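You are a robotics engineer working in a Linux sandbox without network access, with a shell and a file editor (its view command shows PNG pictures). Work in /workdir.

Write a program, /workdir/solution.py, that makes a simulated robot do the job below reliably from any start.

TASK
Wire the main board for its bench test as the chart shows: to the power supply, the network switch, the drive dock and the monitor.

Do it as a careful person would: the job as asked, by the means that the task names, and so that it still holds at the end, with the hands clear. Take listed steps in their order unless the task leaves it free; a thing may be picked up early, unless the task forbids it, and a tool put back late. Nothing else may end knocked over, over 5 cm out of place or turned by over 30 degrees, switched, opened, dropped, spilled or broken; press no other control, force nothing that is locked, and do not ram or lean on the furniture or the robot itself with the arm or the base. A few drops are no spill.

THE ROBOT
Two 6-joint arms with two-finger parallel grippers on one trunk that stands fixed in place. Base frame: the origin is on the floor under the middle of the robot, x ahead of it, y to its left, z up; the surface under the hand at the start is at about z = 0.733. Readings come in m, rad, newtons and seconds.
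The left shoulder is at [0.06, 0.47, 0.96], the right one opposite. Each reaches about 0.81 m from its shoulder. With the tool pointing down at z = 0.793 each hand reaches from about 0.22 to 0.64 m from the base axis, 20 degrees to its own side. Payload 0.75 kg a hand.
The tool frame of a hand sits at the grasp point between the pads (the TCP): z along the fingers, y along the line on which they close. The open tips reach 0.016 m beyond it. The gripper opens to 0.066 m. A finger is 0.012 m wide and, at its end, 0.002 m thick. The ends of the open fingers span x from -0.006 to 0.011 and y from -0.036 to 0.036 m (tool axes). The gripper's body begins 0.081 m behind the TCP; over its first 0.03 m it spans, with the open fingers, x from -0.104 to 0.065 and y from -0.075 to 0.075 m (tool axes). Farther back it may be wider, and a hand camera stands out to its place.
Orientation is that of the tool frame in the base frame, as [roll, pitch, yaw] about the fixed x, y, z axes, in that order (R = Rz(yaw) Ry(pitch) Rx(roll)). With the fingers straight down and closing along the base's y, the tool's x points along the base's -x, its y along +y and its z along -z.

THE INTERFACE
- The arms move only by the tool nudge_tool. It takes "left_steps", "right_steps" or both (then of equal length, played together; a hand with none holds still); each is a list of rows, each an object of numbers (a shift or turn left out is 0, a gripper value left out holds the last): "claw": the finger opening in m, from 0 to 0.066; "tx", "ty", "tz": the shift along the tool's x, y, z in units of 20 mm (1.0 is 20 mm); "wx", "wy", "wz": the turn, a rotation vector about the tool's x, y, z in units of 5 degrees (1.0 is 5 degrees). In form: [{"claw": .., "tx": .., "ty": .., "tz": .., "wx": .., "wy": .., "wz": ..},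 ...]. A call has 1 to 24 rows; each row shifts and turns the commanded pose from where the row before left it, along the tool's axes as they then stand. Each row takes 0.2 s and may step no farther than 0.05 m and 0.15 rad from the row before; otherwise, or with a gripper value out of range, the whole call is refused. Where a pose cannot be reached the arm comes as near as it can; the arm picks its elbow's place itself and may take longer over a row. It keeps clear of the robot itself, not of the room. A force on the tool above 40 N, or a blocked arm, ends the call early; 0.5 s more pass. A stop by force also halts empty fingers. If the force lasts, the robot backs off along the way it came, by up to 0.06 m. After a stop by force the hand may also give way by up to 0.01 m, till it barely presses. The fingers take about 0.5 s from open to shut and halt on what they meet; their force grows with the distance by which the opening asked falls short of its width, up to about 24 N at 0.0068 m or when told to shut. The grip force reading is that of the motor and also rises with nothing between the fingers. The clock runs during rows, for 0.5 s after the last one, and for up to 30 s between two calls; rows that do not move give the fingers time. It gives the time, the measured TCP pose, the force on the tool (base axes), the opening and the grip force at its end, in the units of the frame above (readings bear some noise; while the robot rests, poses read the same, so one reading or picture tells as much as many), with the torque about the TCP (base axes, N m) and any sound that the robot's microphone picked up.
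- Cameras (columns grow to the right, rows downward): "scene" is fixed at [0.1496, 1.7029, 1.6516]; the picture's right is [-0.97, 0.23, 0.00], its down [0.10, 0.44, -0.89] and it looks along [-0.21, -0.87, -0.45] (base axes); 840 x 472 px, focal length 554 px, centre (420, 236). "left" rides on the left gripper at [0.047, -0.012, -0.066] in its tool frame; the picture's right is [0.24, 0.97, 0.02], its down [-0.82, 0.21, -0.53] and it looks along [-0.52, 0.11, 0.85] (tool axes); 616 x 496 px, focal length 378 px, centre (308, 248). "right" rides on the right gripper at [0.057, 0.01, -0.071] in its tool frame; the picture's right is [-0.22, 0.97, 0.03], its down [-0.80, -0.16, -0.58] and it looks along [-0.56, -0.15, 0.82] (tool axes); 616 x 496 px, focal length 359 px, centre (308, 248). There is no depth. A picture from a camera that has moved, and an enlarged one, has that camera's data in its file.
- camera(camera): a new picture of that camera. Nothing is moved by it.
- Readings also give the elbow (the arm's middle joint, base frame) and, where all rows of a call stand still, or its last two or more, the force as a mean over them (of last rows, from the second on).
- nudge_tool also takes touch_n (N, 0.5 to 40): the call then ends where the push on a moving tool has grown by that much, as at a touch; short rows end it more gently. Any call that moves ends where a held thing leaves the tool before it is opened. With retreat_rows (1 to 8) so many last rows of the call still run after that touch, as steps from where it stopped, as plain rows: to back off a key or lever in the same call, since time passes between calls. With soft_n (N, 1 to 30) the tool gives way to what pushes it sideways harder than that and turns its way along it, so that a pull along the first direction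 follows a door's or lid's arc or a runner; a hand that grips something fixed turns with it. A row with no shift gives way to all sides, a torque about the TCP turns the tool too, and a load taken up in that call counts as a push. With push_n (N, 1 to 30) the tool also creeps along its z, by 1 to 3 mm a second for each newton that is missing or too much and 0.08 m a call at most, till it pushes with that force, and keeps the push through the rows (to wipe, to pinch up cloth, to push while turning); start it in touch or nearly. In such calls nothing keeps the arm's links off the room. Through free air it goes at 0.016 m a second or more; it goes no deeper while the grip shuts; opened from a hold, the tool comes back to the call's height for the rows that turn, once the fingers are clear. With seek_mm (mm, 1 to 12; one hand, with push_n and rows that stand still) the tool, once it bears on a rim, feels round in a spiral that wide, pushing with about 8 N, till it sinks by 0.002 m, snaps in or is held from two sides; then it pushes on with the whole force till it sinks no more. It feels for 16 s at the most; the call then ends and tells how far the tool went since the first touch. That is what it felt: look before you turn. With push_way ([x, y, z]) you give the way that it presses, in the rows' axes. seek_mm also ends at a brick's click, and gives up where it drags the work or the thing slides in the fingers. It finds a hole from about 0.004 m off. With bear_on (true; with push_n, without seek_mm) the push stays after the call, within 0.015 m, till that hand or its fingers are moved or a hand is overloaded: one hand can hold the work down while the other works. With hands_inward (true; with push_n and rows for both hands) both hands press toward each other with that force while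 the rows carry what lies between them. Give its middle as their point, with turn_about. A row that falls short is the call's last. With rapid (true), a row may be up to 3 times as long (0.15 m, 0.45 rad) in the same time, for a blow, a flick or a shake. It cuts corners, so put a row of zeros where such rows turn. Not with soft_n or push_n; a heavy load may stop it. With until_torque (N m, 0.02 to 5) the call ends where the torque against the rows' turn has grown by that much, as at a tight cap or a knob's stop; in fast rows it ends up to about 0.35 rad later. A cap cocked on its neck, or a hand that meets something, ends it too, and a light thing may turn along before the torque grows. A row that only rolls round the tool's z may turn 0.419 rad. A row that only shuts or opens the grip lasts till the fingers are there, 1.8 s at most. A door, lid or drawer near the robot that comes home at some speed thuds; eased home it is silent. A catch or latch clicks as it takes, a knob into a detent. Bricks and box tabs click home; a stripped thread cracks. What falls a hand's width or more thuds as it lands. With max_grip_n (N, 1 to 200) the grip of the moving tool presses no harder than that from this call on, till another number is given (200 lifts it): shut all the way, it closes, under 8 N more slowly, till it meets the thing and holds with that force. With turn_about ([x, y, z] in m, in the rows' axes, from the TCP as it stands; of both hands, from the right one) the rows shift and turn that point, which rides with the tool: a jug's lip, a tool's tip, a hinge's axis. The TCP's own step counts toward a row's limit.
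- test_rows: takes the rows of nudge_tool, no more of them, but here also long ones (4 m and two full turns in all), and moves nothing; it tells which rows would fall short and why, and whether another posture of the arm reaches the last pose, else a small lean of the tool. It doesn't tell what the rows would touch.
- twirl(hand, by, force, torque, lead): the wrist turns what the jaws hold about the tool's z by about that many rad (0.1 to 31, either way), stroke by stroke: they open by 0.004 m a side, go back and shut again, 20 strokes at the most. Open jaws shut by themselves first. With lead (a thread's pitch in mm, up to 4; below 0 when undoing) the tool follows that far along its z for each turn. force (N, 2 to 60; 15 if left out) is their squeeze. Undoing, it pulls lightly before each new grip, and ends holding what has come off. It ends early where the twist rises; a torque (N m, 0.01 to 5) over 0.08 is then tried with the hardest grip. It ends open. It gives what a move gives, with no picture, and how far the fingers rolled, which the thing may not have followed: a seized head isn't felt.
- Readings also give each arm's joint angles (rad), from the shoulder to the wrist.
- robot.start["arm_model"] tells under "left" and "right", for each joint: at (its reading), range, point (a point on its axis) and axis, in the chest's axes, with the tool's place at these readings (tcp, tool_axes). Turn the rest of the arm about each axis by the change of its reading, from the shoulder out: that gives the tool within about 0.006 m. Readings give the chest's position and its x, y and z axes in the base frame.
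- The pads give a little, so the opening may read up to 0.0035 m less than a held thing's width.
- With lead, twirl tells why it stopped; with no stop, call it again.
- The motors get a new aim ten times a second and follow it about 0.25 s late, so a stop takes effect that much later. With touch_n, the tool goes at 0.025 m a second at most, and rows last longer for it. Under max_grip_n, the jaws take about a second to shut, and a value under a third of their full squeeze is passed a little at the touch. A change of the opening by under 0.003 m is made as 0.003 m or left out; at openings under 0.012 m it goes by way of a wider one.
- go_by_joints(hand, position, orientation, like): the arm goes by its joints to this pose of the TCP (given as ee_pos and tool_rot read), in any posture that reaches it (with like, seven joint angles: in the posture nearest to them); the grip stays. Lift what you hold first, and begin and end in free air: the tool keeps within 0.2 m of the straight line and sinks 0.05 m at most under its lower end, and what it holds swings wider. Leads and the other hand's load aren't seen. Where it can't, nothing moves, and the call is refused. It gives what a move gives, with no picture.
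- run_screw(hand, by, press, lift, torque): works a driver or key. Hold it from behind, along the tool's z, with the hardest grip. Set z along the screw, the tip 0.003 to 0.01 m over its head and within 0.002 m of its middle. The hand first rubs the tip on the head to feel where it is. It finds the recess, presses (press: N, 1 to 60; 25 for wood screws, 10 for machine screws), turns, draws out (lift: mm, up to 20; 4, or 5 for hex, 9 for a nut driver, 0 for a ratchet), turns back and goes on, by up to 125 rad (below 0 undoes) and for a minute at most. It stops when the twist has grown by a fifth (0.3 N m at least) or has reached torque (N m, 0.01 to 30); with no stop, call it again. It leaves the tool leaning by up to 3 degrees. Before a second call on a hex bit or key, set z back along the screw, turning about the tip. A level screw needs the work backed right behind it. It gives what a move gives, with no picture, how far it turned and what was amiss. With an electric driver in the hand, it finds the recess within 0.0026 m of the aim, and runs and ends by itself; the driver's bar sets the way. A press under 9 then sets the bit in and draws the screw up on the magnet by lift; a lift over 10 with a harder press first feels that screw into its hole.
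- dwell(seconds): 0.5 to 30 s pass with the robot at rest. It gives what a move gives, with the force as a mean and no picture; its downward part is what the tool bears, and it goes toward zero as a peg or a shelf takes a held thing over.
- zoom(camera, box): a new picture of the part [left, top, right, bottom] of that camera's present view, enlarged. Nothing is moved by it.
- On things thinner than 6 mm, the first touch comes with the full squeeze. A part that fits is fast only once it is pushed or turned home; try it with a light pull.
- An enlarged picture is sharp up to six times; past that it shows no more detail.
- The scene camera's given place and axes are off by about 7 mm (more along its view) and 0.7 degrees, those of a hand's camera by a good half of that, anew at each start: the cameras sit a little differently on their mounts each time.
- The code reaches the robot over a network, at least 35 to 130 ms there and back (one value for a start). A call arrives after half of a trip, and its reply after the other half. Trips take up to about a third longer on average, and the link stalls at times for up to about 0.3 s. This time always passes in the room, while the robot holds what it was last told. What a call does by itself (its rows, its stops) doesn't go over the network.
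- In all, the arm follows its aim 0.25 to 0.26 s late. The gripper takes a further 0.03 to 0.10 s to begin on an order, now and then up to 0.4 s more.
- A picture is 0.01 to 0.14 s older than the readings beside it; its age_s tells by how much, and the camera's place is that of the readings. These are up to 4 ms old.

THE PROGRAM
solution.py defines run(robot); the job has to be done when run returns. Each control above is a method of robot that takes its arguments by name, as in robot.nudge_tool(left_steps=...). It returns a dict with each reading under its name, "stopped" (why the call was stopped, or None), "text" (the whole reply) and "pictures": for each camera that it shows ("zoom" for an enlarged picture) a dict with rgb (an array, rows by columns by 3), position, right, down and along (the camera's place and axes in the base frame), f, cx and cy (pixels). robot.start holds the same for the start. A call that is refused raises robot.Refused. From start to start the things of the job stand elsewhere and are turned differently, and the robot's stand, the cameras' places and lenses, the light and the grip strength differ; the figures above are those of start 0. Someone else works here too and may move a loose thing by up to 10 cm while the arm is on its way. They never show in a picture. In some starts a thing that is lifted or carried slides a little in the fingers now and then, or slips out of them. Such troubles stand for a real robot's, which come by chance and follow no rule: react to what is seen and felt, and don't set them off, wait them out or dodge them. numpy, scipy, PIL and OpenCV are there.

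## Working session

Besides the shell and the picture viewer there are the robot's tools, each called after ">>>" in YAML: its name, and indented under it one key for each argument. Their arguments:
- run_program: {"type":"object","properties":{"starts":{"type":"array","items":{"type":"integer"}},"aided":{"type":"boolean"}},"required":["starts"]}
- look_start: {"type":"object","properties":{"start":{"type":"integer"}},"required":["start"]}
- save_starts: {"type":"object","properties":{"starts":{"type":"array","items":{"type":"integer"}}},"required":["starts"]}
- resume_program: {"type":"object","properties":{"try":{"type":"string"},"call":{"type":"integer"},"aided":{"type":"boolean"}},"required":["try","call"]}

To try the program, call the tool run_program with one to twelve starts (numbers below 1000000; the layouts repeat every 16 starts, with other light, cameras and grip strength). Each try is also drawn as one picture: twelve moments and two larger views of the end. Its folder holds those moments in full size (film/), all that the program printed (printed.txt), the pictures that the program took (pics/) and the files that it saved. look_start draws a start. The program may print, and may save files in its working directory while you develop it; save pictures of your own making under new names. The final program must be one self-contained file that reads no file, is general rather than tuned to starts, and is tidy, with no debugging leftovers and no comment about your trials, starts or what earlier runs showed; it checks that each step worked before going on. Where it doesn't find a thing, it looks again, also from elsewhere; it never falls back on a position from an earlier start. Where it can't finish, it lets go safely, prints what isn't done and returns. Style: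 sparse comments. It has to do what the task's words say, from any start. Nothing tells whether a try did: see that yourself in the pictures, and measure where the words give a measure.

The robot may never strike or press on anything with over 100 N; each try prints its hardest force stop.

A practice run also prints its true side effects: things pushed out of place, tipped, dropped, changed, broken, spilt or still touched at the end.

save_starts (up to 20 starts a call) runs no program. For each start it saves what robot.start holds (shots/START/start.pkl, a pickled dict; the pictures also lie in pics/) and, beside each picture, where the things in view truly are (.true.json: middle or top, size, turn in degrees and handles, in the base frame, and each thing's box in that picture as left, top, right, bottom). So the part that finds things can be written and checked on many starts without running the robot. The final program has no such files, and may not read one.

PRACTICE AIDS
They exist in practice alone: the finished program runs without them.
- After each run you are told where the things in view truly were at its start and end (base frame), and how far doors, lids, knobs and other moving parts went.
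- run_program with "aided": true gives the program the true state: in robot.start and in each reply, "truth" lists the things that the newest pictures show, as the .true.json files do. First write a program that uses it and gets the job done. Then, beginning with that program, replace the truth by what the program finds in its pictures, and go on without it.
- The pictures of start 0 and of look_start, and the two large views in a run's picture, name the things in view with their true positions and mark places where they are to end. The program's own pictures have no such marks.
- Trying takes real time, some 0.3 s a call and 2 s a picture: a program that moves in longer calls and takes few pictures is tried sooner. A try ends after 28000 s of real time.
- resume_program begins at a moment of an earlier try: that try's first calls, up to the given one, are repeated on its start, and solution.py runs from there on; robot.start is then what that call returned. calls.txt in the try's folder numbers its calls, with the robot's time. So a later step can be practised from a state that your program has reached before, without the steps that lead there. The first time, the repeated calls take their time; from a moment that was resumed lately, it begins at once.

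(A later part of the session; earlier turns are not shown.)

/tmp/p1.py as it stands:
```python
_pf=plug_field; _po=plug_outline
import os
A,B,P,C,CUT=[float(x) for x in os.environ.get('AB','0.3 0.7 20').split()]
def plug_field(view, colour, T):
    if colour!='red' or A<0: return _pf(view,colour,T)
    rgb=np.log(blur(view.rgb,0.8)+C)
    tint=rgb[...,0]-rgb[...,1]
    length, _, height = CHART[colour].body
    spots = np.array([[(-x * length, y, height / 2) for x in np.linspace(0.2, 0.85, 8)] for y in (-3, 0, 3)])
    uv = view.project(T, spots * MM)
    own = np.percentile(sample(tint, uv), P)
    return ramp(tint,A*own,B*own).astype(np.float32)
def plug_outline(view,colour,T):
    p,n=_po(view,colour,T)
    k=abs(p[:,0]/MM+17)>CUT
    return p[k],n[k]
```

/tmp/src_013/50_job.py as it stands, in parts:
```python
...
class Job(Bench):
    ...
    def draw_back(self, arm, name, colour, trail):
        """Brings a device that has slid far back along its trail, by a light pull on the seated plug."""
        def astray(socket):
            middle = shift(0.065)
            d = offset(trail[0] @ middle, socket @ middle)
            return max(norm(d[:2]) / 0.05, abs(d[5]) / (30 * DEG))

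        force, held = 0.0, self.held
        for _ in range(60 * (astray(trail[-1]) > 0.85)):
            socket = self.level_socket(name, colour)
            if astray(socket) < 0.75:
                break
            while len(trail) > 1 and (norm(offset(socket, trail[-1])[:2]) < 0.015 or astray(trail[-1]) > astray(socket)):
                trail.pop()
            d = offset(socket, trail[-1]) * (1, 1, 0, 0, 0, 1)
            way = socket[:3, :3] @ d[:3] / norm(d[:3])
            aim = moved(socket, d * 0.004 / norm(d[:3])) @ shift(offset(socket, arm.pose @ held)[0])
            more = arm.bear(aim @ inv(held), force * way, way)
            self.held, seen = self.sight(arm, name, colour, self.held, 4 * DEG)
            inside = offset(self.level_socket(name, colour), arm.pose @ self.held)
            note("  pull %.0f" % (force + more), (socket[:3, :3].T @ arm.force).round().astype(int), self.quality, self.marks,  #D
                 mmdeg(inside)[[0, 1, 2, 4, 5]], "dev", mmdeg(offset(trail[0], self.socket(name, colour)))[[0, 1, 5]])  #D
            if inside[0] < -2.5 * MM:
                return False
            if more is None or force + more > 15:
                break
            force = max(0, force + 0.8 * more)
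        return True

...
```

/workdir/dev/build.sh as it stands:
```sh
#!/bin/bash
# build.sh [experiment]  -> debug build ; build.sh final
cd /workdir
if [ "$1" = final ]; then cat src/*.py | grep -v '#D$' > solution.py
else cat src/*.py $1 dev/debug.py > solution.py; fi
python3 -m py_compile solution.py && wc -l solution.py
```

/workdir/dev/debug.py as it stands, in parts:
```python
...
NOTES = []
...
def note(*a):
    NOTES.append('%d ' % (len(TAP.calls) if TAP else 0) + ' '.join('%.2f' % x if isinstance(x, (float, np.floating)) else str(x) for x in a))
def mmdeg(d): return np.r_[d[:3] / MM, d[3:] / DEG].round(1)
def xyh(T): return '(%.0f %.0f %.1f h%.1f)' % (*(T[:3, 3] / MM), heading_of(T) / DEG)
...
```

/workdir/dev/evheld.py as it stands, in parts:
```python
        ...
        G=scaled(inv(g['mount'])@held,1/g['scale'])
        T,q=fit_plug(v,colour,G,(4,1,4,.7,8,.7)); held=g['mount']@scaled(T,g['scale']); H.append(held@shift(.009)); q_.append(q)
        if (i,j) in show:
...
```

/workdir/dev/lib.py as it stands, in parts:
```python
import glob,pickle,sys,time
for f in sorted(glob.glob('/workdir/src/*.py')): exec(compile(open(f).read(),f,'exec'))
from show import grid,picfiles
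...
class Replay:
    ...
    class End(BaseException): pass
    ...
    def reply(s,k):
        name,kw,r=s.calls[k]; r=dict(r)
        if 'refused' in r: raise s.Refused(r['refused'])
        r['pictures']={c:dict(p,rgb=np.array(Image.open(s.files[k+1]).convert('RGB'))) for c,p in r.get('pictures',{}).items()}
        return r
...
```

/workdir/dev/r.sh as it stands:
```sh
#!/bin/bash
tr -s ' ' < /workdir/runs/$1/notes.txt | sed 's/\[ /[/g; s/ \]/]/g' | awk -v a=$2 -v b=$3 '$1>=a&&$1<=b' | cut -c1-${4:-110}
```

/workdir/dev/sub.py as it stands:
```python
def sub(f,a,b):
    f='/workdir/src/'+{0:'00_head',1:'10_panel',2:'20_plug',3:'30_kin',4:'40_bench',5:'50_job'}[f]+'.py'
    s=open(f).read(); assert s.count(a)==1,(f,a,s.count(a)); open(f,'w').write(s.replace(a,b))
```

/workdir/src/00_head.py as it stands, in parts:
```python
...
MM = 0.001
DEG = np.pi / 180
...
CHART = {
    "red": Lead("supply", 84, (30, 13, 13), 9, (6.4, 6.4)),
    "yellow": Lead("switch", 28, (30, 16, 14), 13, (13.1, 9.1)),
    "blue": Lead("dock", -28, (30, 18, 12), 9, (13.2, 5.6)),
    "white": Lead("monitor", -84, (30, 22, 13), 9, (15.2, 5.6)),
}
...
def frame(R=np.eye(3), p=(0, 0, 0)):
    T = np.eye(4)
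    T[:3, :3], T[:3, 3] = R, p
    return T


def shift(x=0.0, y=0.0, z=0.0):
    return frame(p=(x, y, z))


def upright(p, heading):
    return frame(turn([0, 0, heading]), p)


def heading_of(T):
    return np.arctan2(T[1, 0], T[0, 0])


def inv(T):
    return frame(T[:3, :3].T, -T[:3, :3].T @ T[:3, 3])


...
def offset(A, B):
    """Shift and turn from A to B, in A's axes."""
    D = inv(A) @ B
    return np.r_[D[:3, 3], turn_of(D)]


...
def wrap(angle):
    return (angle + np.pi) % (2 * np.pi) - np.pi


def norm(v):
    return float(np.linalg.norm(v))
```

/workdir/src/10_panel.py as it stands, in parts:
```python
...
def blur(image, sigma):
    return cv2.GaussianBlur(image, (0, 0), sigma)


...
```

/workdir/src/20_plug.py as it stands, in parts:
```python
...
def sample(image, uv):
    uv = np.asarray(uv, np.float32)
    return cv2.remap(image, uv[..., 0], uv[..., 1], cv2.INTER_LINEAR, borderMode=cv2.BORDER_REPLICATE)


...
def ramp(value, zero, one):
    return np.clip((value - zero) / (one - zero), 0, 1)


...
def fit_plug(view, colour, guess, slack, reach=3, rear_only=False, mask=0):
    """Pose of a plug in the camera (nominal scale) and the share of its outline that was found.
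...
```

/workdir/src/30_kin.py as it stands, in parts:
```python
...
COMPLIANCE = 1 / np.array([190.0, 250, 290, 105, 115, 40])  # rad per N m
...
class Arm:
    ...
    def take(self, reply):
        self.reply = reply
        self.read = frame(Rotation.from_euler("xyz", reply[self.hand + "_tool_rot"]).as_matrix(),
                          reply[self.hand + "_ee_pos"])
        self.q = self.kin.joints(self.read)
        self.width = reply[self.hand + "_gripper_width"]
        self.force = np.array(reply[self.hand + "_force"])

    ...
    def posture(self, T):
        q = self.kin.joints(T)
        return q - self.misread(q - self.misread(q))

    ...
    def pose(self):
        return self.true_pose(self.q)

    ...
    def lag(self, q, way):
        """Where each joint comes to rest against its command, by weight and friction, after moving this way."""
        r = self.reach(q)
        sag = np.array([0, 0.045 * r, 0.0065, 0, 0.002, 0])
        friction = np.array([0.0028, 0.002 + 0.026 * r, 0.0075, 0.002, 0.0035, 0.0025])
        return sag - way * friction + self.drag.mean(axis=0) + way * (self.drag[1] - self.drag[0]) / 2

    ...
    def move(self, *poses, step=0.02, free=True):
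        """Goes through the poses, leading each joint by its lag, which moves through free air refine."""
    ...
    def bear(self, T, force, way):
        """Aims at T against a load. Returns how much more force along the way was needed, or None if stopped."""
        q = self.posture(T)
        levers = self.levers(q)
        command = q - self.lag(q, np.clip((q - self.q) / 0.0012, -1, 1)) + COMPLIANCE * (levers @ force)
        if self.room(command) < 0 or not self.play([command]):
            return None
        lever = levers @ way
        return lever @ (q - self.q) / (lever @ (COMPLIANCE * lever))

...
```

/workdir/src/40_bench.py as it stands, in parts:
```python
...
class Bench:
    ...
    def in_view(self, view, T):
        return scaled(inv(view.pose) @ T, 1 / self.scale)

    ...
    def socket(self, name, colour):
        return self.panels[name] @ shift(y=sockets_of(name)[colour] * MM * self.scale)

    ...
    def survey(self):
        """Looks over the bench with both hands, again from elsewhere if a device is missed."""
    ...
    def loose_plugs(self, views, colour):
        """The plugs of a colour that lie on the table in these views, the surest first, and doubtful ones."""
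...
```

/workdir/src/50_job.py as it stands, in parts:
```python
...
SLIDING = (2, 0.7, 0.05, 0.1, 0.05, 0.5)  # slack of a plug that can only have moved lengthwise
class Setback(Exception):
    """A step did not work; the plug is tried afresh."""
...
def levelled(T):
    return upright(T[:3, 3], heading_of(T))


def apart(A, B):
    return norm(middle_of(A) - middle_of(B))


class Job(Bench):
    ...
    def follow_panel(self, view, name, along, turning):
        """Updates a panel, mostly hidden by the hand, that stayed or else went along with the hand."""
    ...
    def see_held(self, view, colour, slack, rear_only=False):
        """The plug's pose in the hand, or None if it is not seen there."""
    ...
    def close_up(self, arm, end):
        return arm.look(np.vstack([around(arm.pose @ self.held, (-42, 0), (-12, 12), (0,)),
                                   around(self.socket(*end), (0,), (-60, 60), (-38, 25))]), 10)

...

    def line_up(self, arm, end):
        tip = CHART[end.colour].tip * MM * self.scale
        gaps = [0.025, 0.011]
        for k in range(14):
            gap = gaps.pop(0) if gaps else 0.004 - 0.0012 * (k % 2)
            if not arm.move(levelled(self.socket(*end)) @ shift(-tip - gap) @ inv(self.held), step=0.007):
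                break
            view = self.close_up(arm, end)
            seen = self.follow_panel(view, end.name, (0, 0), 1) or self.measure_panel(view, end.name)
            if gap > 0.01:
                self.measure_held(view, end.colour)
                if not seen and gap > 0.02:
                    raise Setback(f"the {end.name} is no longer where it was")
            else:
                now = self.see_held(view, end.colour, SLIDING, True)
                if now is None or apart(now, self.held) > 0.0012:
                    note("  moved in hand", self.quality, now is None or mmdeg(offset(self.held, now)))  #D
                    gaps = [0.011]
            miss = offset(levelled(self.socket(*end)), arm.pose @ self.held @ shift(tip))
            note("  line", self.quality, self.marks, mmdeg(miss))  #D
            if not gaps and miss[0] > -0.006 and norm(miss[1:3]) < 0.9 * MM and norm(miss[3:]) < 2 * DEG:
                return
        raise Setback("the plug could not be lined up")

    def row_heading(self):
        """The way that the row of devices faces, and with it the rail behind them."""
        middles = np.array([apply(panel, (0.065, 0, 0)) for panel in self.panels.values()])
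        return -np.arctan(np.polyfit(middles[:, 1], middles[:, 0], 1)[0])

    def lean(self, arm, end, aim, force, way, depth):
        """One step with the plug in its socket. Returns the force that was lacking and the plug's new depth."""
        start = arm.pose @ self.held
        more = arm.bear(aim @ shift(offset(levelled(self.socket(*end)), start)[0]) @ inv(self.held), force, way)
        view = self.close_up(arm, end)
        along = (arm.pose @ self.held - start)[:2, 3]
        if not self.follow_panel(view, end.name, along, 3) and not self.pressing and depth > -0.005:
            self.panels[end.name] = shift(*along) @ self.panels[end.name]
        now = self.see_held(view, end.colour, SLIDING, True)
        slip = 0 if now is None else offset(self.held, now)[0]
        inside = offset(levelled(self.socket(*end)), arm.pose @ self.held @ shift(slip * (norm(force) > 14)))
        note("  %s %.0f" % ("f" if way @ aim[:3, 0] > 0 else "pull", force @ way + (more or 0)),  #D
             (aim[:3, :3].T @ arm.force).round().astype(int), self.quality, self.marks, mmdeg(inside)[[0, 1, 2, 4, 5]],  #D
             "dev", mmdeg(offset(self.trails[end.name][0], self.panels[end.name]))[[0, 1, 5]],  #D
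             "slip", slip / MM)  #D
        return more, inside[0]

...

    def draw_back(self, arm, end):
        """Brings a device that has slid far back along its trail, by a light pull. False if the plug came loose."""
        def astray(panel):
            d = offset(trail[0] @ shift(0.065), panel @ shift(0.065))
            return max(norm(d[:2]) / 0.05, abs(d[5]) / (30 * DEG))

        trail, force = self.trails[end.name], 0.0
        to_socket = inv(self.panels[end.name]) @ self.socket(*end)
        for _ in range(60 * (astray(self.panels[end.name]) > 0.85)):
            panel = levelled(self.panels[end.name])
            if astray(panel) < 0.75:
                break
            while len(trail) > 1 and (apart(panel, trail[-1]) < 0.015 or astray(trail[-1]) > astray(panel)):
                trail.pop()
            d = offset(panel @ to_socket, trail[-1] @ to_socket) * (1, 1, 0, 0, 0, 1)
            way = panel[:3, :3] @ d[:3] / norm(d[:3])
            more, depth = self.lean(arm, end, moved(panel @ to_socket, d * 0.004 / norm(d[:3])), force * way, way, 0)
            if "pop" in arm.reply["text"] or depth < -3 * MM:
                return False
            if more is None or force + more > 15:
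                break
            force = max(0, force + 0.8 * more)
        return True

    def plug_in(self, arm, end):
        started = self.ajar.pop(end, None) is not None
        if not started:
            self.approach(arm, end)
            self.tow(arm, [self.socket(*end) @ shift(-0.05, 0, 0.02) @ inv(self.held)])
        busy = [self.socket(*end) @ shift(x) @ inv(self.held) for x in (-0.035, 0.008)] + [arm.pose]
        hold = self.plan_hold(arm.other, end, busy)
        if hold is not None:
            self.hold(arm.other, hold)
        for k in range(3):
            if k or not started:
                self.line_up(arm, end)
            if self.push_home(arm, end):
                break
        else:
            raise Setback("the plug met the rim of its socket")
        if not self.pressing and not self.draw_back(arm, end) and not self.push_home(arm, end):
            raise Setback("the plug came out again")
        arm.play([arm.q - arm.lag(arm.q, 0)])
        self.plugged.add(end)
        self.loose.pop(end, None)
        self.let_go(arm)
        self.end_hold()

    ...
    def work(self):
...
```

```bash
cd /workdir/dev && ls ../runs | tr '\n' ' ' && cat > t.py <<'EOF'
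exec(open('lib.py').read())
os.chdir('/workdir')
os.environ['AB']='0.2 0.8 30 100 -1'
old=plug_field
exec(open('/tmp/p1.py').read()); new=plug_field
for d in sys.argv[1:]:
    R=Replay('runs/'+d); J=Job(R); J.survey()
    for f in (old,new):
        plug_field=f
        for v in J.views: v.plugs={}
        J.loose_plugs(J.views,'red'); print(d,NOTES[-1][:200])
EOF
python3 t.py 014_start0 014_start1 $(ls ../runs | grep '^013' | head -2)
```

```text
002_start1 003_start0 004_start0 005_start0 005_start1 005_start10 005_start11 005_start2 005_start3 005_start4 005_start5 005_start6 005_start7 005_start8 005_start9 006_start13 007_start0 007_start1 008_start1 008_start4 008_start6 009_start1 009_start4 009_start6 010_start0 011_start0 012_start0 013_start0 014_start0 014_start1 014_start0 0 red [('3.69', '(421 232 741.0 h-1.8)'), ('4.65', '(464 169 740.9 h28.2)')]
014_start0 0 red [('3.68', '(421 232 741.0 h-1.8)'), ('4.57', '(464 169 740.9 h28.2)')]
014_start1 0 red [('2.19', '(418 209 742.0 h3.7)'), ('2.03', '(401 299 741.8 h9.9)'), ('0.04', '(549 504 742.4 h-92.1)'), ('0.01', '(577 526 742.5 h157.3)'), ('0.01', '(414 212 742.5 h78.8)')]
014_start1 0 red [('2.33', '(418 209 742.0 h3.7)'), ('2.01', '(401 299 741.8 h9.9)'), ('0.11', '(564 636 742.3 h-95.1)'), ('0.10', '(549 504 742.4 h-92.7)'), ('0.01', '(576 526 742.6 h158.1)'), ('0.01', '(414 21
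013_start0 0 red [('3.66', '(422 231 741.5 h-1.6)'), ('4.68', '(463 169 741.2 h27.4)')]
013_start0 0 red [('3.69', '(422 231 741.5 h-1.6)'), ('4.56', '(464 169 741.2 h28.1)'), ('0.09', '(549 -4 742.4 h-90.4)')]
```

```bash
cd /workdir/dev && cp -r ../src /tmp/src_014 && python3 - <<'EOF'
from sub import sub
sub(2,'''    "red": ((1, -1, 0), 0.3, 0.7),
''','''    "red": ((1, -1, 0), 0.2, 0.8),
''')
sub(2,'''    logs = np.log(blur(view.rgb, 0.8) + 15)
    tint = logs @ np.float32(weights)
''','''    logs = np.log(blur(view.rgb, 0.8) + (100 if colour == "red" else 15))
    tint = logs @ np.float32(weights)
''')
sub(2,'''    own = np.percentile(sample(tint, uv), 60)
    if colour in ("red", "yellow"):
        near, far = near * max(1, own / 1.1), far * max(1, own / 1.1)
    field = ramp(tint, own - far, own - near)
''','''    own = np.percentile(sample(tint, uv), 30 if colour == "red" else 60)
    unit = {"red": max(0.33, own), "yellow": max(1, own / 1.1)}.get(colour, 1)
    field = ramp(tint, own - far * unit, own - near * unit)
''')
sub(2,'''def fit_plug(view, colour, guess, slack, reach=3, rear_only=False, mask=0):
    """Pose of a plug in the camera (nominal scale) and the share of its outline that was found.

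    Near a socket only the rear is of use, because the front merges with its reflection.
    """''','''def fit_plug(view, colour, guess, slack, reach=3, rear_only=False, gripped=False, mask=0):
    """Pose of a plug in the camera (nominal scale) and the share of its outline that was found.

    Reflections spoil the outline: of the front near a socket, and of a round plug between the fingers.
    """''')
sub(2,'''        if rear_only:
            points, normals = (part[points[:, 0] < -0.011] for part in (points, normals))
''','''        x = points[:, 0] / MM
        spoilt = rear_only & (x > -11) | (gripped and colour == "red") & (abs(x + 17) < 8)
        points, normals = points[~spoilt], normals[~spoilt]
''')
sub(5,'''        T, quality = fit_plug(view, colour, self.in_view(view, arm.pose @ self.held), slack, rear_only=rear_only)
''','''        T, quality = fit_plug(view, colour, self.in_view(view, arm.pose @ self.held), slack, 3, rear_only, True)
''')
EOF
sed -i 's/(4,1,4,.7,8,.7))/(4,1,4,.7,8,.7),3,False,True)/' evheld.py; python3 evheld.py red,yellow '[]'
cat > t.py <<'EOF'
exec(open('lib.py').read())
os.chdir('/workdir')
for d in sys.argv[1:]:
    R=Replay('runs/'+d); J=Job(R); J.survey()
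    J.loose_plugs(J.views,'red'); print(d,NOTES[-1][:200])
EOF
python3 t.py 014_start1 013_start0; cd ..; dev/r.sh 014_start1 330 410 130
```

```text
red 23 q 0.80 min 0.67 rms [0.29 0.08 0.12 0.09 0.32 0.18]
yellow 16 q 0.82 min 0.67 rms [0.34 0.08 0.11 0.3  0.46 0.25]
014_start1 0 red [('2.29', '(418 209 742.0 h3.7)'), ('1.46', '(401 299 741.8 h9.9)'), ('0.12', '(549 503 742.4 h-91.5)'), ('0.10', '(564 636 742.4 h-96.7)'), ('0.01', '(577 526 742.5 h157.7)'), ('0.01', '(414 21
013_start0 0 red [('3.67', '(422 231 741.5 h-1.6)'), ('4.09', '(464 169 741.2 h28.1)')]
340 pressing 18.74 1.69 [-4.5 1.2 -0.4 -0.2 -0.6 0.2] [2.4 -1.8 20.9]
342 in hand 0.86 [1. -0.2 -0.3 0. -1.5 -0.1]
342 line 0.86 8 [-24.8 0.9 -0.3 0.3 -1.6 -0.3]
344 in hand 0.84 [-0.2 0. -0. 0.4 0.4 0.]
344 line 0.84 12 [-11.6 1.2 -0.4 0.5 0.3 0.2]
346 line 0.84 11 [-3.1 0.3 0.2 -0.2 0.1 0.]
348 f -0 [-5 -8 1] 0.87 11 [-8. 1.4 0.7 -0.1 0.2] dev [18.9 7.3 -1.6] slip -0.29
350 f 2 [-8 -11 2] 0.81 11 [-8. 2.8 -0.6 0. 0.4] dev [19.1 7.3 -1.6] slip -0.38
352 f 3 [6 13 -3] 0.59 11 [-8. 2.3 -1. 0.1 0.] dev [19. 7.1 -1.5] slip -2.35
354 f 5 [5 15 -4] 0.57 11 [-7.9 2.3 -0.9 0. 0.7] dev [19.1 7.2 -1.5] slip -2.49
356 f 6 [3 9 -3] 0.79 11 [-7.9 2.1 -0.7 -0.2 0.4] dev [19.1 7.2 -1.5] slip -0.41
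358 f 8 [-9 -9 -2] 0.87 11 [-8. 2.8 1.1 0. 0.6] dev [19. 7.4 -1.6] slip -0.25
360 f 9 [-8 -6 4] 0.86 11 [-8. 2.9 1.2 -0. 0.5] dev [19. 7.3 -1.6] slip -0.25
362 f 10 [-4 1 2] 0.83 11 [-8. 2.9 1.2 -0. 0.4] dev [19. 7.3 -1.6] slip -0.25
364 in hand 0.91 [0.3 -0.1 1.3 -0.6 -4.5 -0.1]
364 line 0.91 8 [-24.3 -0.5 2.5 -0.5 -4.5 -0.1]
366 in hand 0.92 [-0. -0.1 -0.1 0.2 0.2 -0.1]
366 line 0.92 11 [-11.7 0.7 1. 0.4 0.1 -0.1]
368 line 0.89 10 [-4.6 0.5 0.1 0.1 0. 0.1]
370 f 0 [-7 -11 2] 0.89 10 [-10.4 0.4 0.3 -0.1 0.1] dev [19.4 7.2 -1.8] slip -0.02
372 f 1 [-8 -12 2] 0.86 10 [-8.2 1. -0.2 -0.1 0.3] dev [19.2 7.4 -1.8] slip -0.03
374 f 2 [-9 -13 1] 0.85 10 [-7.9 2.1 -0.5 0. 0.5] dev [19.2 7.5 -1.8] slip -0.02
376 f 4 [-1 -1 -3] 0.89 10 [-7.8 1.6 -0.3 0.1 0.3] dev [19.4 7.3 -1.8] slip -0.06
378 f 5 [0 5 -4] 0.83 10 [-7.9 1.6 0.2 0.2 0.3] dev [19.5 7.5 -1.9] slip -0.01
380 f 7 [0 6 -3] 0.89 10 [-7.9 2.7 -0.1 -0. 0.2] dev [19.5 7.3 -1.8] slip -0.01
382 f 8 [5 14 -3] 0.86 10 [-7.8 2.8 -0.1 -0.1 0.7] dev [19.3 7.3 -1.8] slip -0.02
384 f 9 [-6 -3 -3] 0.85 10 [-7.9 2.5 0. -0.1 0.4] dev [19.6 7.4 -1.9] slip -0.03
386 f 11 [-14 -15 2] 0.86 10 [-8. 3.7 1.5 -0.1 0.2] dev [19.3 7.5 -1.9] slip -0.27
388 in hand 0.97 [-0.1 0. 0.2 -0.5 -0.4 -0.1]
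388 line 0.97 6 [-25.9 1.2 0.7 -0.6 -0.6 -0.5]
390 in hand 0.96 [-0. -0. -0. 0.2 0.2 -0.]
390 line 0.96 11 [-10.3 -0.2 0.1 0.1 0.1 0.4]
392 line 0.92 10 [-4.3 0.3 0.3 -0.2 0.3 0.3]
394 f -0 [-6 -11 1] 0.92 10 [-9.3 -0. 0.3 -0. -0.2] dev [19.4 7.2 -1.8] slip -0.04
396 f 1 [-7 -11 1] 0.88 10 [-8. 1.5 -0.6 0.4 0.] dev [19.5 7.1 -1.8] slip -0.03
398 f 3 [6 13 -3] 0.92 10 [-7.7 0.8 -0.8 0.1 0.1] dev [19.5 7.4 -1.9] slip -0.12
400 f 4 [-10 -14 2] 0.94 10 [-7.7 0.8 -0.7 0.4 -0.1] dev [19.4 7.5 -1.9] slip -0.13
402 f 5 [5 13 -4] 0.88 10 [-7.7 0.7 -0.8 0.1 0.2] dev [19.3 7.5 -1.8] slip -0.13
404 f 7 [-8 -10 1] 0.88 10 [-7.5 0.6 -0.7 0. 0.1] dev [19.2 7.4 -1.8] slip -0.12
406 f 8 [-9 -10 1] 0.89 10 [-7.5 0.7 -0.7 0.1 -0.1] dev [19.4 7.6 -1.8] slip -0.12
408 f 10 [-15 -15 3] 0.86 10 [-7.5 0.7 -0.7 0.2 -0.1] dev [19.5 7.6 -1.8] slip -0.11
410 f 11 [-9 -4 -5] 0.89 10 [-7.6 0.6 -0.5 0.2 -0.3] dev [19.5 7.6 -1.9] slip -0.14
410 SETBACK the plug met the rim of its socket
```

```bash
cd /workdir && python3 - <<'EOF'
import json,glob,re,numpy as np
T=json.load(open(glob.glob('/workdir/shots/1/**/*scene.true.json',recursive=True)[0])); T=T['things'] if isinstance(T,dict) else T
for t in T:
    if 'blue' in t['name']: print(t)
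for d in ('014_start1','014_start0'):
  cur=[];name=''
  def flush():
    global cur
    if cur: print(name,cur[0][0],' '.join('%s(%.1f %.1f %.1f)'%(f,*g[:3]) for k,f,g in cur[:3]+cur[3:9:2]))
    cur=[]
  for l in open(f'runs/{d}/notes.txt'):
    w=l.split()
    if len(w)<2: continue
    if w[1]=='f': cur.append((w[0],w[2],np.array(re.findall(r'\[([^\]]*)\]',l)[1].split(),float)))
    elif w[1]!='!':
        flush()
        if w[1]=='=====': name=w[-2][:2]+w[-1][0].upper()
EOF
```

```text
{'name': 'blue lead', 'centre': [0.282, -0.053, 0.737], 'corners': [[0.23, 0.003, 0.737], [0.237, -0.096, 0.737], [0.381, -0.115, 0.74], [0.364, -0.036, 0.74]], 'top_z': 0.74, 'box': [225, 245, 259, 261]}
{'name': 'blue plug', 'centre': [0.382, -0.047, 0.74], 'size': [0.017, 0.011, 0.046], 'yaw': -119.0, 'tilt': 90, 'foot_top_z': [0.735, 0.746], 'box': [215, 250, 225, 255]}
{'name': 'blue plug', 'centre': [0.402, -0.116, 0.74], 'size': [0.017, 0.011, 0.046], 'yaw': -91.0, 'tilt': 90, 'foot_top_z': [0.735, 0.746], 'box': [214, 243, 226, 248]}
boY 81 0(-12.4 1.1 0.8) 2(-12.4 1.2 -0.7) 3(-12.3 1.1 -0.4) 5(-12.1 1.0 -0.2) 8(-12.2 1.0 -0.2) 9(-8.5 0.2 0.4)
boB 214 -0(-8.6 0.1 -0.0) 2(-7.7 1.2 -0.1) 3(-7.7 1.2 -0.2) 5(-7.8 1.2 -0.2) 8(-7.7 1.2 -0.2) 11(-7.7 1.2 -0.2)
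boB 248 0(-8.9 0.6 -0.7) 2(-8.0 2.4 -0.3) 3(-8.0 2.9 -1.1) 5(-7.9 1.4 -1.1) 8(-8.0 3.3 -0.2) 11(-8.0 3.8 0.7)
boB 348 -0(-8.0 1.4 0.7) 2(-8.0 2.8 -0.6) 3(-8.0 2.3 -1.0) 5(-7.9 2.3 -0.9) 8(-8.0 2.8 1.1) 10(-8.0 2.9 1.2)
boB 370 0(-10.4 0.4 0.3) 1(-8.2 1.0 -0.2) 2(-7.9 2.1 -0.5) 4(-7.8 1.6 -0.3) 7(-7.9 2.7 -0.1) 9(-7.9 2.5 0.0)
boB 394 -0(-9.3 -0.0 0.3) 1(-8.0 1.5 -0.6) 3(-7.7 0.8 -0.8) 4(-7.7 0.8 -0.7) 7(-7.5 0.6 -0.7) 10(-7.5 0.7 -0.7)
boB 477 0(-9.6 1.1 -0.4) 1(-8.3 3.1 2.3) 3(-8.2 2.2 -0.3) 5(-8.2 1.4 -0.0) 8(-8.2 2.0 -0.1) 11(-8.2 2.0 -0.1)
boB 515 0(-9.4 0.1 -0.9) 1(-8.2 1.3 -0.3) 3(-8.2 1.3 -0.3) 4(-8.1 1.3 -0.3) 7(-8.1 1.3 -0.2) 10(-8.0 1.2 -0.1)
boB 539 0(-10.6 0.5 -1.1) 1(-8.3 1.4 -0.7) 2(-8.3 3.3 1.5) 4(-8.4 4.3 2.3) 7(-8.3 3.9 0.9) 10(-8.2 3.6 0.8)
suR 629 1(-10.7 -0.8 0.0) 1(-8.0 -0.2 0.0) 3(-7.0 -0.2 0.0) 5(-6.3 -0.2 0.1) 8(-4.6 -0.1 -0.0) 11(-4.4 -0.3 0.0)
moW 786 -0(-7.9 1.4 0.6) 3(-7.6 1.2 -0.3) 3(-6.3 0.5 -0.6) 5(-5.8 0.3 -0.6) 5(-5.6 0.3 -0.6) 6(-5.6 0.3 -0.6)
swY 854 -1(-13.5 -1.3 0.7) 1(-11.4 -0.2 -1.2) 2(-10.1 -0.3 -1.5) 3(-8.7 -0.1 -1.5) 4(-8.4 -0.0 -1.6) 5(-8.4 -0.1 -1.5)
boR 977 -0(-8.0 1.3 -0.2) 0(-6.3 0.4 0.1) 1(-4.0 0.2 0.0) 2(-3.0 -0.2 -1.7) 7(-2.8 -0.1 -1.6) 10(-2.2 -0.1 -1.7)
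boB 1052 1(-10.1 0.7 -0.2) 1(-8.7 1.2 0.0) 3(-8.4 1.2 0.1) 4(-8.3 1.4 0.0) 7(-8.2 1.3 0.0) 10(-8.2 1.2 0.1)
boB 1086 -0(-8.1 2.7 1.6) 2(-8.2 3.1 -1.4) 3(-8.2 1.5 -1.3) 5(-7.8 0.9 -1.1) 7(-7.7 0.9 -1.0) 10(-7.7 0.9 -0.9)
boB 1108 0(-9.3 1.3 -0.0) 2(-8.1 2.2 0.1) 3(-8.0 2.5 0.6) 5(-8.0 2.7 0.6) 8(-8.0 3.2 2.2) 11(-8.0 3.4 -0.2)
boB 1182 1(-11.0 2.1 -0.5) 1(-8.3 -0.5 -0.4) 2(-7.3 0.6 -0.2) 3(-7.2 0.8 -0.2) 6(-7.2 0.9 -0.2) 9(-7.2 1.0 -0.3)
boB 1214 0(-8.6 0.6 -0.6) 1(-7.5 1.6 -0.0) 3(-7.5 4.3 0.7) 4(-7.4 5.1 -0.0) 7(-7.4 3.4 0.6) 10(-7.5 4.6 0.4)
boB 1246 -0(-8.3 1.5 -0.0) 1(-7.4 1.6 -0.2) 3(-7.4 4.8 2.0) 4(-7.4 4.0 0.3) 7(-7.4 3.6 1.0) 10(-7.4 4.8 1.0)
doB 1337 1(-8.9 0.4 -1.4) 2(-7.5 1.1 -1.4) 3(-8.2 0.9 -0.2) 7(-7.0 0.8 -1.5) 9(-5.9 0.4 -1.5) 13(-5.5 0.3 -1.4)
boW 1500 0(-8.6 1.8 1.2) 2(-7.6 2.2 0.1) 3(-7.6 2.9 -0.6) 5(-7.5 3.0 -0.8) 8(-7.9 3.4 0.5) 12(-7.8 3.3 0.6)
boW 1530 1(-9.8 -0.2 0.3) 1(-7.6 1.2 1.1) 3(-7.5 1.3 1.2) 5(-7.1 1.4 0.7) 8(-7.3 1.3 0.9) 11(-7.4 1.3 0.9)
boW 1554 0(-10.7 0.2 -0.1) 1(-7.3 2.1 0.1) 3(-8.0 2.3 -0.7) 4(-7.3 2.8 -0.3) 8(-7.7 2.5 0.4) 11(-7.7 2.7 0.5)
boW 1633 1(-11.1 0.2 -1.0) 1(-8.5 1.3 0.5) 3(-8.3 2.5 -0.6) 5(-8.3 2.6 -0.4) 8(-8.1 2.7 -0.2)
boW 1655 0(-8.5 1.9 0.3) 2(-7.8 2.7 -0.7) 4(-7.9 2.4 -0.6) 5(-7.9 2.6 -0.4) 9(-8.1 3.1 -0.1)
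boW 1695 0(-10.6 0.2 0.8) 1(-8.4 0.5 0.5) 2(-7.7 1.0 0.6) 4(-7.8 1.0 0.6) 7(-7.7 0.9 0.5) 10(-7.9 1.0 -0.7)
boW 1777 -0(-8.9 0.6 1.2) 2(-7.9 1.5 0.6) 3(-8.0 1.4 0.7) 5(-8.3 1.3 0.9) 8(-7.8 1.4 0.5) 12(-7.8 1.4 0.5)
boW 1799 1(-10.8 0.7 -0.4) 1(-8.0 0.6 0.5) 2(-7.7 1.1 0.3) 4(-7.6 1.1 0.2) 8(-7.7 1.1 0.3) 12(-7.6 1.2 0.2)
boW 1825 1(-9.4 0.1 0.6) 1(-7.7 1.1 0.3) 3(-7.6 1.1 0.3) 5(-7.7 1.1 0.3) 8(-7.4 1.1 0.1) 11(-7.7 1.1 0.3)
boW 1903 0(-10.2 0.1 -0.9) 1(-6.9 1.2 -0.6) 3(-7.1 1.2 -0.3) 4(-7.1 1.2 -0.3) 8(-7.2 1.1 -0.1) 11(-7.1 1.2 -0.3)
boB 2019 0(-9.2 0.7 0.4) 1(-8.4 0.7 -0.1) 3(-8.0 1.4 -0.0) 5(-8.0 1.4 -0.1) 8(-8.0 1.4 -0.1) 12(-8.0 1.4 -0.1)
boB 2045 1(-11.9 -0.1 -0.3) 1(-8.9 0.3 1.1) 2(-8.0 1.4 0.5) 4(-8.0 1.4 0.5) 7(-8.0 1.4 0.5) 11(-7.9 1.4 0.4)
boB 2243 0(-9.2 0.8 -0.2) 2(-8.1 1.4 -0.0) 4(-8.1 1.4 -0.0) 5(-8.1 1.3 -0.0) 9(-8.1 1.4 -0.1)
boB 2269 0(-9.3 0.3 -0.3) 2(-8.2 1.4 -0.0) 3(-8.1 2.9 -1.1) 5(-8.1 3.6 -1.4) 8(-8.1 3.2 0.2) 11(-8.1 3.5 0.2)
boB 2309 1(-8.8 1.0 0.8) 2(-8.2 1.6 0.6) 4(-8.2 2.6 0.2) 6(-8.2 2.9 -1.4) 9(-8.2 3.8 1.4)
boB 2377 0(-8.9 0.9 0.2) 2(-8.1 1.3 0.0) 3(-8.1 1.3 -0.0) 5(-8.0 1.3 -0.1) 8(-8.0 1.3 -0.1)
boB 2397 0(-9.3 0.9 -0.4) 2(-8.3 1.5 -0.0) 3(-8.1 4.5 -1.3) 5(-8.1 3.4 -1.0) 8(-8.0 3.1 -0.8) 11(-8.1 5.2 0.6)
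boB 2419 0(-9.5 0.2 -0.2) 2(-8.2 0.8 -0.0) 3(-7.9 1.1 -0.0) 5(-7.9 1.1 -0.0) 8(-7.9 1.2 -0.0) 12(-7.8 1.2 -0.0)
suR 70 0(-7.8 -0.1 0.3) 1(-5.7 -0.2 0.3) 4(-5.6 -0.2 0.3) 5(-4.7 -0.2 0.3) 8(-3.3 -0.2 0.1) 11(-3.0 -0.2 0.2)
moW 168 1(-11.2 0.3 -0.8) 1(-8.1 0.3 0.3) 2(-6.4 0.5 0.3) 3(-5.1 0.2 0.3) 6(-4.7 0.2 0.2) 9(-2.4 0.2 0.2)
swY 231 0(-12.6 -0.2 -0.8) 1(-10.7 -0.4 -1.2) 3(-9.3 -0.2 -1.2) 4(-8.9 -0.2 -1.3) 6(-7.4 -0.2 -1.2) 5(-7.3 -0.2 -1.2)
boY 393 1(-14.0 0.4 0.2) 2(-13.0 1.1 -0.1) 3(-11.4 0.2 0.1) 4(-10.2 0.1 0.0) 6(-6.7 0.2 0.1) 10(-5.9 0.3 0.0)
boB 502 0(-9.3 -0.5 -0.5) 2(-8.0 0.7 -0.1) 4(-8.0 0.6 -0.0) 6(-8.0 0.6 -0.0) 8(-6.4 0.4 -0.1) 12(-6.0 0.2 -0.1)
doB 827 0(-7.5 0.7 1.0) 2(-6.6 0.4 1.0) 4(-6.3 0.3 1.0) 4(-5.8 0.2 1.0) 6(-5.4 -0.2 1.0) 9(-4.8 -0.1 1.0)
boW 909 0(-7.8 0.7 0.2) 2(-7.2 0.7 0.3) 4(-6.1 0.3 0.5) 6(-5.8 0.2 0.6) 8(-2.9 -0.0 0.6) 11(0.1 -0.1 0.7)
```

```bash
cd /workdir && grep -l "seek_mm\|push_n" runs/*/calls.txt dev/*.py 2>/dev/null; ls dev; head -c 600 runs/007_start0/calls.txt
```

```text
base.py
build.sh
cal.pkl
debug.py
e1.py
e2.py
e3.py
e4.py
e5.py
e6.py
e7.py
e8.py
e9.py
evheld.py
gauge.pkl
held.pkl
lay.pkl
lib.py
mk1.py
mk2.py
mk3.py
mk4.py
mk5.py
mkheld.py
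n.sh
pics.py
plan.py
plugfits.pkl
r.sh
s.py
show.py
sub.py
surv.pkl
surv2.pkl
t.py
t2.py
tpl0.pkl
truecam.pkl
1 1.5 s go_by_joints
2 3.3 s go_by_joints
3 4.1 s nudge_tool
4 5.9 s nudge_tool
5 6.7 s nudge_tool
6 7.5 s nudge_tool
7 8.3 s nudge_tool
8 9.0 s nudge_tool
9 9.8 s nudge_tool
10 10.6 s nudge_tool
11 11.4 s nudge_tool
12 12.4 s nudge_tool
13 13.2 s nudge_tool
14 14.0 s nudge_tool
15 14.8 s nudge_tool
16 15.5 s nudge_tool
17 16.3 s nudge_tool
18 17.1 s nudge_tool
19 17.9 s nudge_tool
20 18.7 s nudge_tool
21 19.5 s nudge_tool
22 20.3 s nudge_tool
23 21.1 s nudge_tool
24 21.9 s nudge_tool
25 22.6 s nudge_tool
26 23.4 s nudge_tool
27 24.2 s nudge_tool
28 25.0 s nudge_tool
29 25.8 s nudge_tool
30 26
```

```bash
cd /workdir && for f in runs/*/*.pkl; do c=$(grep -c -a "seek_mm\|push_n" $f); [ "$c" != 0 ] && echo $f $c; done; sed -n '340,347p' runs/014_start1/calls.txt; cat dev/e9.py | head -40 | cut -c1-160
```

```text
340 279.6 s nudge_tool
341 281.0 s nudge_tool
342 281.0 s zoom
343 282.2 s nudge_tool
344 282.3 s zoom
345 283.3 s nudge_tool
346 283.4 s zoom
347 284.2 s nudge_tool

def run(robot):
    B = Bench(robot); B.survey()
    L, R = B.arms
    L.jump(frame(tool_turn(-80 * DEG, 45 * DEG), (0.36, 0.10, 0.98)))
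    out = []
    for hd in (0, 90, 179):
        R.jump(frame(tool_turn(hd * DEG, 0), (0.40, -0.22, 0.86)))
        v = L.look(); out.append((v.rgb.astype(np.uint8), v.K, inv(v.pose) @ R.pose, R.mount))
    pickle.dump(out, open('hand.pkl', 'wb'))
    L.jump(viewpoint(L, *REST))
    R.jump(frame(tool_turn(0, 25 * DEG), (0.40, -0.05, 0.9)))
    for hd, p in ((0, 25), (-40, 45), (-85, 35)):
        L.jump(frame(tool_turn(hd * DEG, p * DEG), (0.42, 0.19, 0.9)))
        d = np.r_[L.command[:3, :3].T @ [0, -0.01, 0], 0, 0, 0]
        r = robot.test_rows(left_steps=[as_row(d)] * 24)
        note(hd, p, list(r), r['text'][:500])
    r = robot.test_rows(left_steps=[as_row(d)] * 2); note(r['text'])
```

```bash
cd /workdir/dev && cat > mkstate.py <<'EOF'
# python3 mkstate.py RUN CALL [srcdir] -> dev/state.py (restore(robot) gives the Job at that moment)
import sys
src=sys.argv[3] if len(sys.argv)>3 else '/workdir/src'
exec(open('lib.py').read().replace('/workdir/src',src))
import zlib
os.chdir('/workdir')
R=Replay('runs/'+sys.argv[1],int(sys.argv[2])); J=Job(R)
cmd={}
rep=R.reply
def reply(k):
    for a in J.arms: cmd[a.hand]=a.command.copy()
    return rep(k)
R.reply=reply
try: J.work()
except R.End as e: print('stopped at',e)
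st={k:v for k,v in R.start.items() if k not in('truth',)}
st['pictures']={c:dict(p,rgb=np.zeros_like(p['rgb'])) for c,p in st['pictures'].items() if c!='scene'}
S=dict(start=st,arms=[dict(errors=a.errors,drag=a.drag,command=cmd[a.hand],command_known=a.command_known,q=a.q,width=a.width) for a in J.arms],
  job=dict(table=J.table,scale=J.scale,panels=J.panels,trails=J.trails,held=J.held),
  plugged=[tuple(e) for e in J.plugged],loose={tuple(e):T for e,T in J.loose.items()},
  carrier=J.carrier and J.carrier.hand,pressing=J.pressing and (J.pressing[0].hand,J.pressing[1]))
open('dev/state.py','w').write('''
import zlib,pickle
def restore(robot):
    S=pickle.loads(zlib.decompress(base64.b64decode(%r)))
    robot.start=S['start']; J=Job(robot); A={a.hand:a for a in J.arms}
    for a,d in zip(J.arms,S['arms']): a.__dict__.update(d)
    J.__dict__.update(S['job']); J.plugged={End(*e) for e in S['plugged']}; J.loose={End(*e):T for e,T in S['loose'].items()}
    J.carrier=A.get(S['carrier']); J.pressing=S['pressing'] and (A[S['pressing'][0]],S['pressing'][1])
    return J
'''%base64.b64encode(zlib.compress(pickle.dumps(S))).decode())
EOF
python3 mkstate.py 014_start1 346 /tmp/src_014 && cat > x1.py <<'EOF'
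def where(J,arm,end):
    view=J.close_up(arm,end); J.follow_panel(view,end.name,(0,0),3)
    now=J.see_held(view,end.colour,SLIDING,True)
    return J.marks, mmdeg(offset(levelled(J.socket(*end)),arm.pose@J.held)), None if now is None else mmdeg(offset(J.held,now))[0], xyh(J.panels[end.name])
def run(robot):
    J=restore(robot); arm=J.carrier; end=End('board','blue')
    print(where(J,arm,end))
    arm.move(levelled(J.socket(*end))@shift(-0.013,0.0015,0)@inv(J.held)); print(where(J,arm,end), arm.reply['time'])
    r=robot.nudge_tool(right_steps=[{}]*2,push_n=22,seek_mm=3,push_way=J.held[:3,0].tolist()); arm.take(r)
    print([l for l in r['text'].split('\n') if not l.startswith(('left_','right_','chest'))]); print(where(J,arm,end), arm.force)
EOF
./build.sh "dev/state.py dev/x1.py"
```

```text
stopped at 346
1682 solution.py
```

>>> resume_program:
  try: "014_start1"
  call: 346

```text
start 1: the program ran to its end; ended at 299 s after 5 calls; force stops 0; side effects: test board is still touched; test blue lead a is still touched; picture: runs/015_start1/film.png
truly, at the start (base frame, m): red lead middle [0.274, 0.239, 0.735]; red plug middle [0.382, 0.298, 0.741], turned -80.0 degrees; red plug middle [0.399, 0.21, 0.741], turned -86.0 degrees; yellow lead middle [0.334, 0.068, 0.739]; yellow plug middle [0.479, 0.12, 0.741], turned -80.0 degrees; yellow plug middle [0.42, 0.012, 0.741], turned -84.0 degrees; blue lead middle [0.282, -0.053, 0.737]; blue plug middle [0.382, -0.047, 0.74], turned -119.0 degrees; blue plug middle [0.402, -0.116, 0.74], turned -91.0 degrees; white lead middle [0.325, -0.256, 0.737]; white plug middle [0.455, -0.277, 0.741], turned -122.0 degrees; white plug middle [0.397, -0.351, 0.741], turned -102.0 degrees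; network switch middle [0.608, 0.134, 0.77], turned -107.0 degrees; drive dock middle [0.585, -0.263, 0.793], turned -96.0 degrees; main board test rig middle [0.582, -0.062, 0.761], turned -100.0 degrees; bench power supply middle [0.61, 0.299, 0.796], turned -132.0 degrees
truly, at the end (base frame, m): red lead middle [0.274, 0.239, 0.735]; red plug middle [0.382, 0.298, 0.741], turned -80.0 degrees; red plug middle [0.399, 0.21, 0.741], turned -86.0 degrees; yellow lead middle [0.393, 0.038, 0.745]; yellow plug middle [0.481, 0.121, 0.741], turned -76.0 degrees; yellow plug middle [0.535, -0.019, 0.777], turned -101.0 degrees; blue lead middle [0.43, -0.05, 0.758]; blue plug middle [0.589, -0.082, 0.791], turned -102.0 degrees; blue plug middle [0.435, -0.167, 0.74], turned -132.0 degrees; white lead middle [0.325, -0.256, 0.737]; white plug middle [0.455, -0.277, 0.741], turned -122.0 degrees; white plug middle [0.397, -0.351, 0.741], turned -102.0 degrees; main board test rig middle [0.602, -0.06, 0.761], turned -102.0 degrees; network switch middle [0.608, 0.134, 0.77], turned -107.0 degrees; drive dock middle [0.585, -0.263, 0.793], turned -96.0 degrees; wiring chart middle [0.826, -0.153, 0.873], turned -97.0 degrees
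(11, array([-11.6,   0.3,   0.2,  -0.2,   0.1,   0.1]), np.float64(-0.5), '(546 -49 776.8 h-11.8)')
(11, array([-12.4,   2. ,   1. ,   0.1,  -0.1,  -0.1]), np.float64(-1.0), '(546 -49 776.6 h-11.8)') 284.3
['time: 298.7', "right joints allow a turn about the tool's z of: [1.92, -4.014]", 'the right tool went since the first touch: [0.0095, -0.0114, 0.0005]']
(0, array([68.2,  1.6, 14.5,  0.6, -0.2, -0.7]), np.float64(0.0), '(546 -49 776.6 h-11.8)') [-11.7 -10.7   0.4]
```

```bash
cd /workdir/dev && python3 - <<'EOF'
from sub import sub
import re
s=open('/workdir/src/50_job.py').read()
a=s.index('    def lean(self'); b=s.index('    def draw_back(self')
s=s[:a]+'''    def seat(self, arm, end):
        """Where the held plug stands against its place at home in the socket."""
        return offset(levelled(self.socket(*end)), arm.pose @ self.held)

    def lean(self, arm, end, aim, force, way):
        """One step with the plug at its socket. Returns the force that was lacking and the plug's new depth."""
        start, depth = arm.pose @ self.held, self.seat(arm, end)[0]
        more = arm.bear(aim @ shift(depth) @ inv(self.held), force, way)
        view = self.close_up(arm, end)
        along = (arm.pose @ self.held - start)[:2, 3]
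        if not self.follow_panel(view, end.name, along, 3) and not self.pressing and depth > -0.005:
            self.panels[end.name] = shift(*along) @ self.panels[end.name]
        now = self.see_held(view, end.colour, SLIDING, True)
        slip = 0 if now is None else offset(self.held, now)[0]
        note("  %s %.0f" % ("f" if way @ aim[:3, 0] > 0 else "pull", force @ way + (more or 0)),  #D
             (aim[:3, :3].T @ arm.force).round().astype(int), self.quality, self.marks,  #D
             mmdeg(self.seat(arm, end))[[0, 1, 2, 4, 5]],  #D
             "dev", mmdeg(offset(self.trails[end.name][0], self.panels[end.name]))[[0, 1, 5]],  #D
             "slip", slip / MM, "side", force @ aim[:3, 1])  #D
        return more, self.seat(arm, end)[0] + slip * (norm(force) > 14)

    def enter(self, arm, end):
        """Feels the tip into the socket with a light push, pressing it toward the middle. False at the rim."""
        tip, first = CHART[end.colour].tip * MM * self.scale, levelled(self.socket(*end))
        force = sideways = 0.0
        for _ in range(11):
            socket = levelled(self.socket(*end))
            self.trails[end.name].append(levelled(self.panels[end.name]))
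            x, y, z = self.seat(arm, end)[:3] + (tip, 0, 0)
            if abs(y) > 3 * MM or abs(z) > 3.5 * MM:
                return False
            if x > 2 * MM or apart(first, socket) > 0.005:
                break
            if x > -0.8 * MM:
                force += 1.1
                sideways = np.clip(0.85 * sideways - np.sign(y) * ramp(abs(y), 0.2 * MM, 1.0 * MM), -5, 5)
            aim = socket @ shift(max(0.8 * MM, 0.6 * MM - x))
            if self.lean(arm, end, aim, socket[:3, :2] @ (force, sideways), socket[:3, 0])[0] is None:
                break
        x, y = self.seat(arm, end)[:2]
        return x + tip > 1.2 * MM and abs(y) < 1.2 * MM

    def push_home(self, arm, end):
        """Pushes until the plug snaps in, following the device if it slides back to the rail."""
        first, square = levelled(self.socket(*end)), self.row_heading()
        force, step, snapped = 2.0, 0.0015, False
        for _ in range(80):
            socket, start = levelled(self.socket(*end)), arm.pose @ self.held
            self.trails[end.name].append(levelled(self.panels[end.name]))
            askew = wrap(heading_of(socket) - square)
            steer = np.sign(askew) * ramp(abs(askew), 15 * DEG, 25 * DEG)
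            steer *= apart(first, socket) > 0.004 and not self.pressing and not snapped
            aim = socket @ upright((step * (1 - 0.7 * abs(steer)), 0.004 * steer, 0), -0.035 * steer)
            more, depth = self.lean(arm, end, aim, socket[:3, :2] @ (force, 3 * steer), socket[:3, 0])
            if snapped:
                return
            snapped = "snap" in arm.reply["text"]
            if more is None or force + more > 31 or norm(arm.force) > 38:
                break
            progress = apart(start, arm.pose @ self.held)
            force = max(0, force + 0.8 * more + 1.6 * ramp(progress, 1.2 * MM, 0.4 * MM))
            step = np.clip(1.5 * progress + 0.5 * MM, 0, 5 * MM)
        if not snapped and depth < -1.1 * MM:
            raise Setback("the plug did not go home")

'''+s[b:]
open('/workdir/src/50_job.py','w').write(s)
sub(5,'force * way, way, 0)','force * way, way)')
sub(5,'''        for k in range(3):
            if k or not started:
                self.line_up(arm, end)
            if self.push_home(arm, end):
                break
        else:
            raise Setback("the plug met the rim of its socket")
        if not self.pressing and not self.draw_back(arm, end) and not self.push_home(arm, end):
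            raise Setback("the plug came out again")
''','''        for k in range(5):
            if started:
                break
            self.line_up(arm, end, [0.011] if k else [0.025, 0.011])
            started = self.enter(arm, end)
        if not started:
            raise Setback("the plug met the rim of its socket")
        self.push_home(arm, end)
        if not self.pressing and not self.draw_back(arm, end):
            self.push_home(arm, end)
''')
sub(5,'''    def line_up(self, arm, end):
        tip = CHART[end.colour].tip * MM * self.scale
        gaps = [0.025, 0.011]
''','''    def line_up(self, arm, end, gaps):
        tip = CHART[end.colour].tip * MM * self.scale
''')
sub(5,"norm(miss[1:3]) < 0.9 * MM and","abs(miss[1:3]).max() < 1.2 * MM and")
sub(3,'''        command = q - self.lag(q, np.clip((q - self.q) / 0.0012, -1, 1)) + COMPLIANCE * (levers @ force)
''','''        sense = np.clip((self.posture(frame(p=0.0015 * way) @ T) - self.q) / 0.0012, -1, 1)
        command = q - self.lag(q, sense) + COMPLIANCE * (levers @ force)
''')
EOF
cat > x1.py <<'EOF'
def run(robot):
    J=restore(robot); arm=J.carrier; end=End('board','blue')
    for k in range(8):
        note('=====',k)
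        J.line_up(arm,end,[0.011]); ok=J.enter(arm,end); note('entered',ok)
    J.push_home(arm,end)
EOF
cat > f.py <<'EOF'
import sys,re,numpy as np
for d in sys.argv[1:]:
  cur=[]
  for l in open(f'/workdir/runs/{d}/notes.txt'):
    w=l.split(); g=[np.array(x.split(),float) for x in re.findall(r'\[([-\d. ]*)\]',l)]
    if len(w)<2: continue
    if w[1]=='f': cur.append('%s(%.1f %.1f %.1f)'%(w[2],*g[1][:3]))
    elif w[1]=='line': cur.append('L(%.1f %.1f)'%tuple(g[0][1:3]))
    elif w[1] in('entered','!','SETBACK'): cur.append(' '.join(w[1:]))
    elif w[1] in('=====','cpu'): print(' '.join(cur)); cur=[w[0]]+w[2:]
EOF
./build.sh "dev/state.py dev/x1.py"
```

```text
1701 solution.py
```

>>> resume_program:
  try: "014_start1"
  call: 346

```text
start 1: the program ran to its end; ended at 396 s after 250 calls; force stops 0; side effects: test board is still touched; test blue lead a is still touched; picture: runs/016_start1/film.png
truly, at the start (base frame, m): red lead middle [0.274, 0.239, 0.735]; red plug middle [0.382, 0.298, 0.741], turned -80.0 degrees; red plug middle [0.399, 0.21, 0.741], turned -86.0 degrees; yellow lead middle [0.334, 0.068, 0.739]; yellow plug middle [0.479, 0.12, 0.741], turned -80.0 degrees; yellow plug middle [0.42, 0.012, 0.741], turned -84.0 degrees; blue lead middle [0.282, -0.053, 0.737]; blue plug middle [0.382, -0.047, 0.74], turned -119.0 degrees; blue plug middle [0.402, -0.116, 0.74], turned -91.0 degrees; white lead middle [0.325, -0.256, 0.737]; white plug middle [0.455, -0.277, 0.741], turned -122.0 degrees; white plug middle [0.397, -0.351, 0.741], turned -102.0 degrees; network switch middle [0.608, 0.134, 0.77], turned -107.0 degrees; drive dock middle [0.585, -0.263, 0.793], turned -96.0 degrees; main board test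 rig middle [0.582, -0.062, 0.761], turned -100.0 degrees; bench power supply middle [0.61, 0.299, 0.796], turned -132.0 degrees
truly, at the end (base frame, m): red lead middle [0.274, 0.239, 0.735]; red plug middle [0.382, 0.298, 0.741], turned -80.0 degrees; red plug middle [0.399, 0.21, 0.741], turned -86.0 degrees; yellow lead middle [0.397, 0.034, 0.746]; yellow plug middle [0.482, 0.122, 0.741], turned -74.0 degrees; yellow plug middle [0.539, -0.022, 0.777], turned -97.0 degrees; blue lead middle [0.376, -0.057, 0.748]; blue plug middle [0.53, -0.072, 0.777], turned -100.0 degrees; blue plug middle [0.422, -0.144, 0.74], turned -105.0 degrees; white lead middle [0.325, -0.256, 0.737]; white plug middle [0.455, -0.277, 0.741], turned -122.0 degrees; white plug middle [0.397, -0.351, 0.741], turned -102.0 degrees; main board test rig middle [0.609, -0.058, 0.761], turned -98.0 degrees; network switch middle [0.608, 0.134, 0.77], turned -107.0 degrees; drive dock middle [0.585, -0.263, 0.793], turned -96.0 degrees; bench power supply middle [0.61, 0.299, 0.796], turned -132.0 degrees
```

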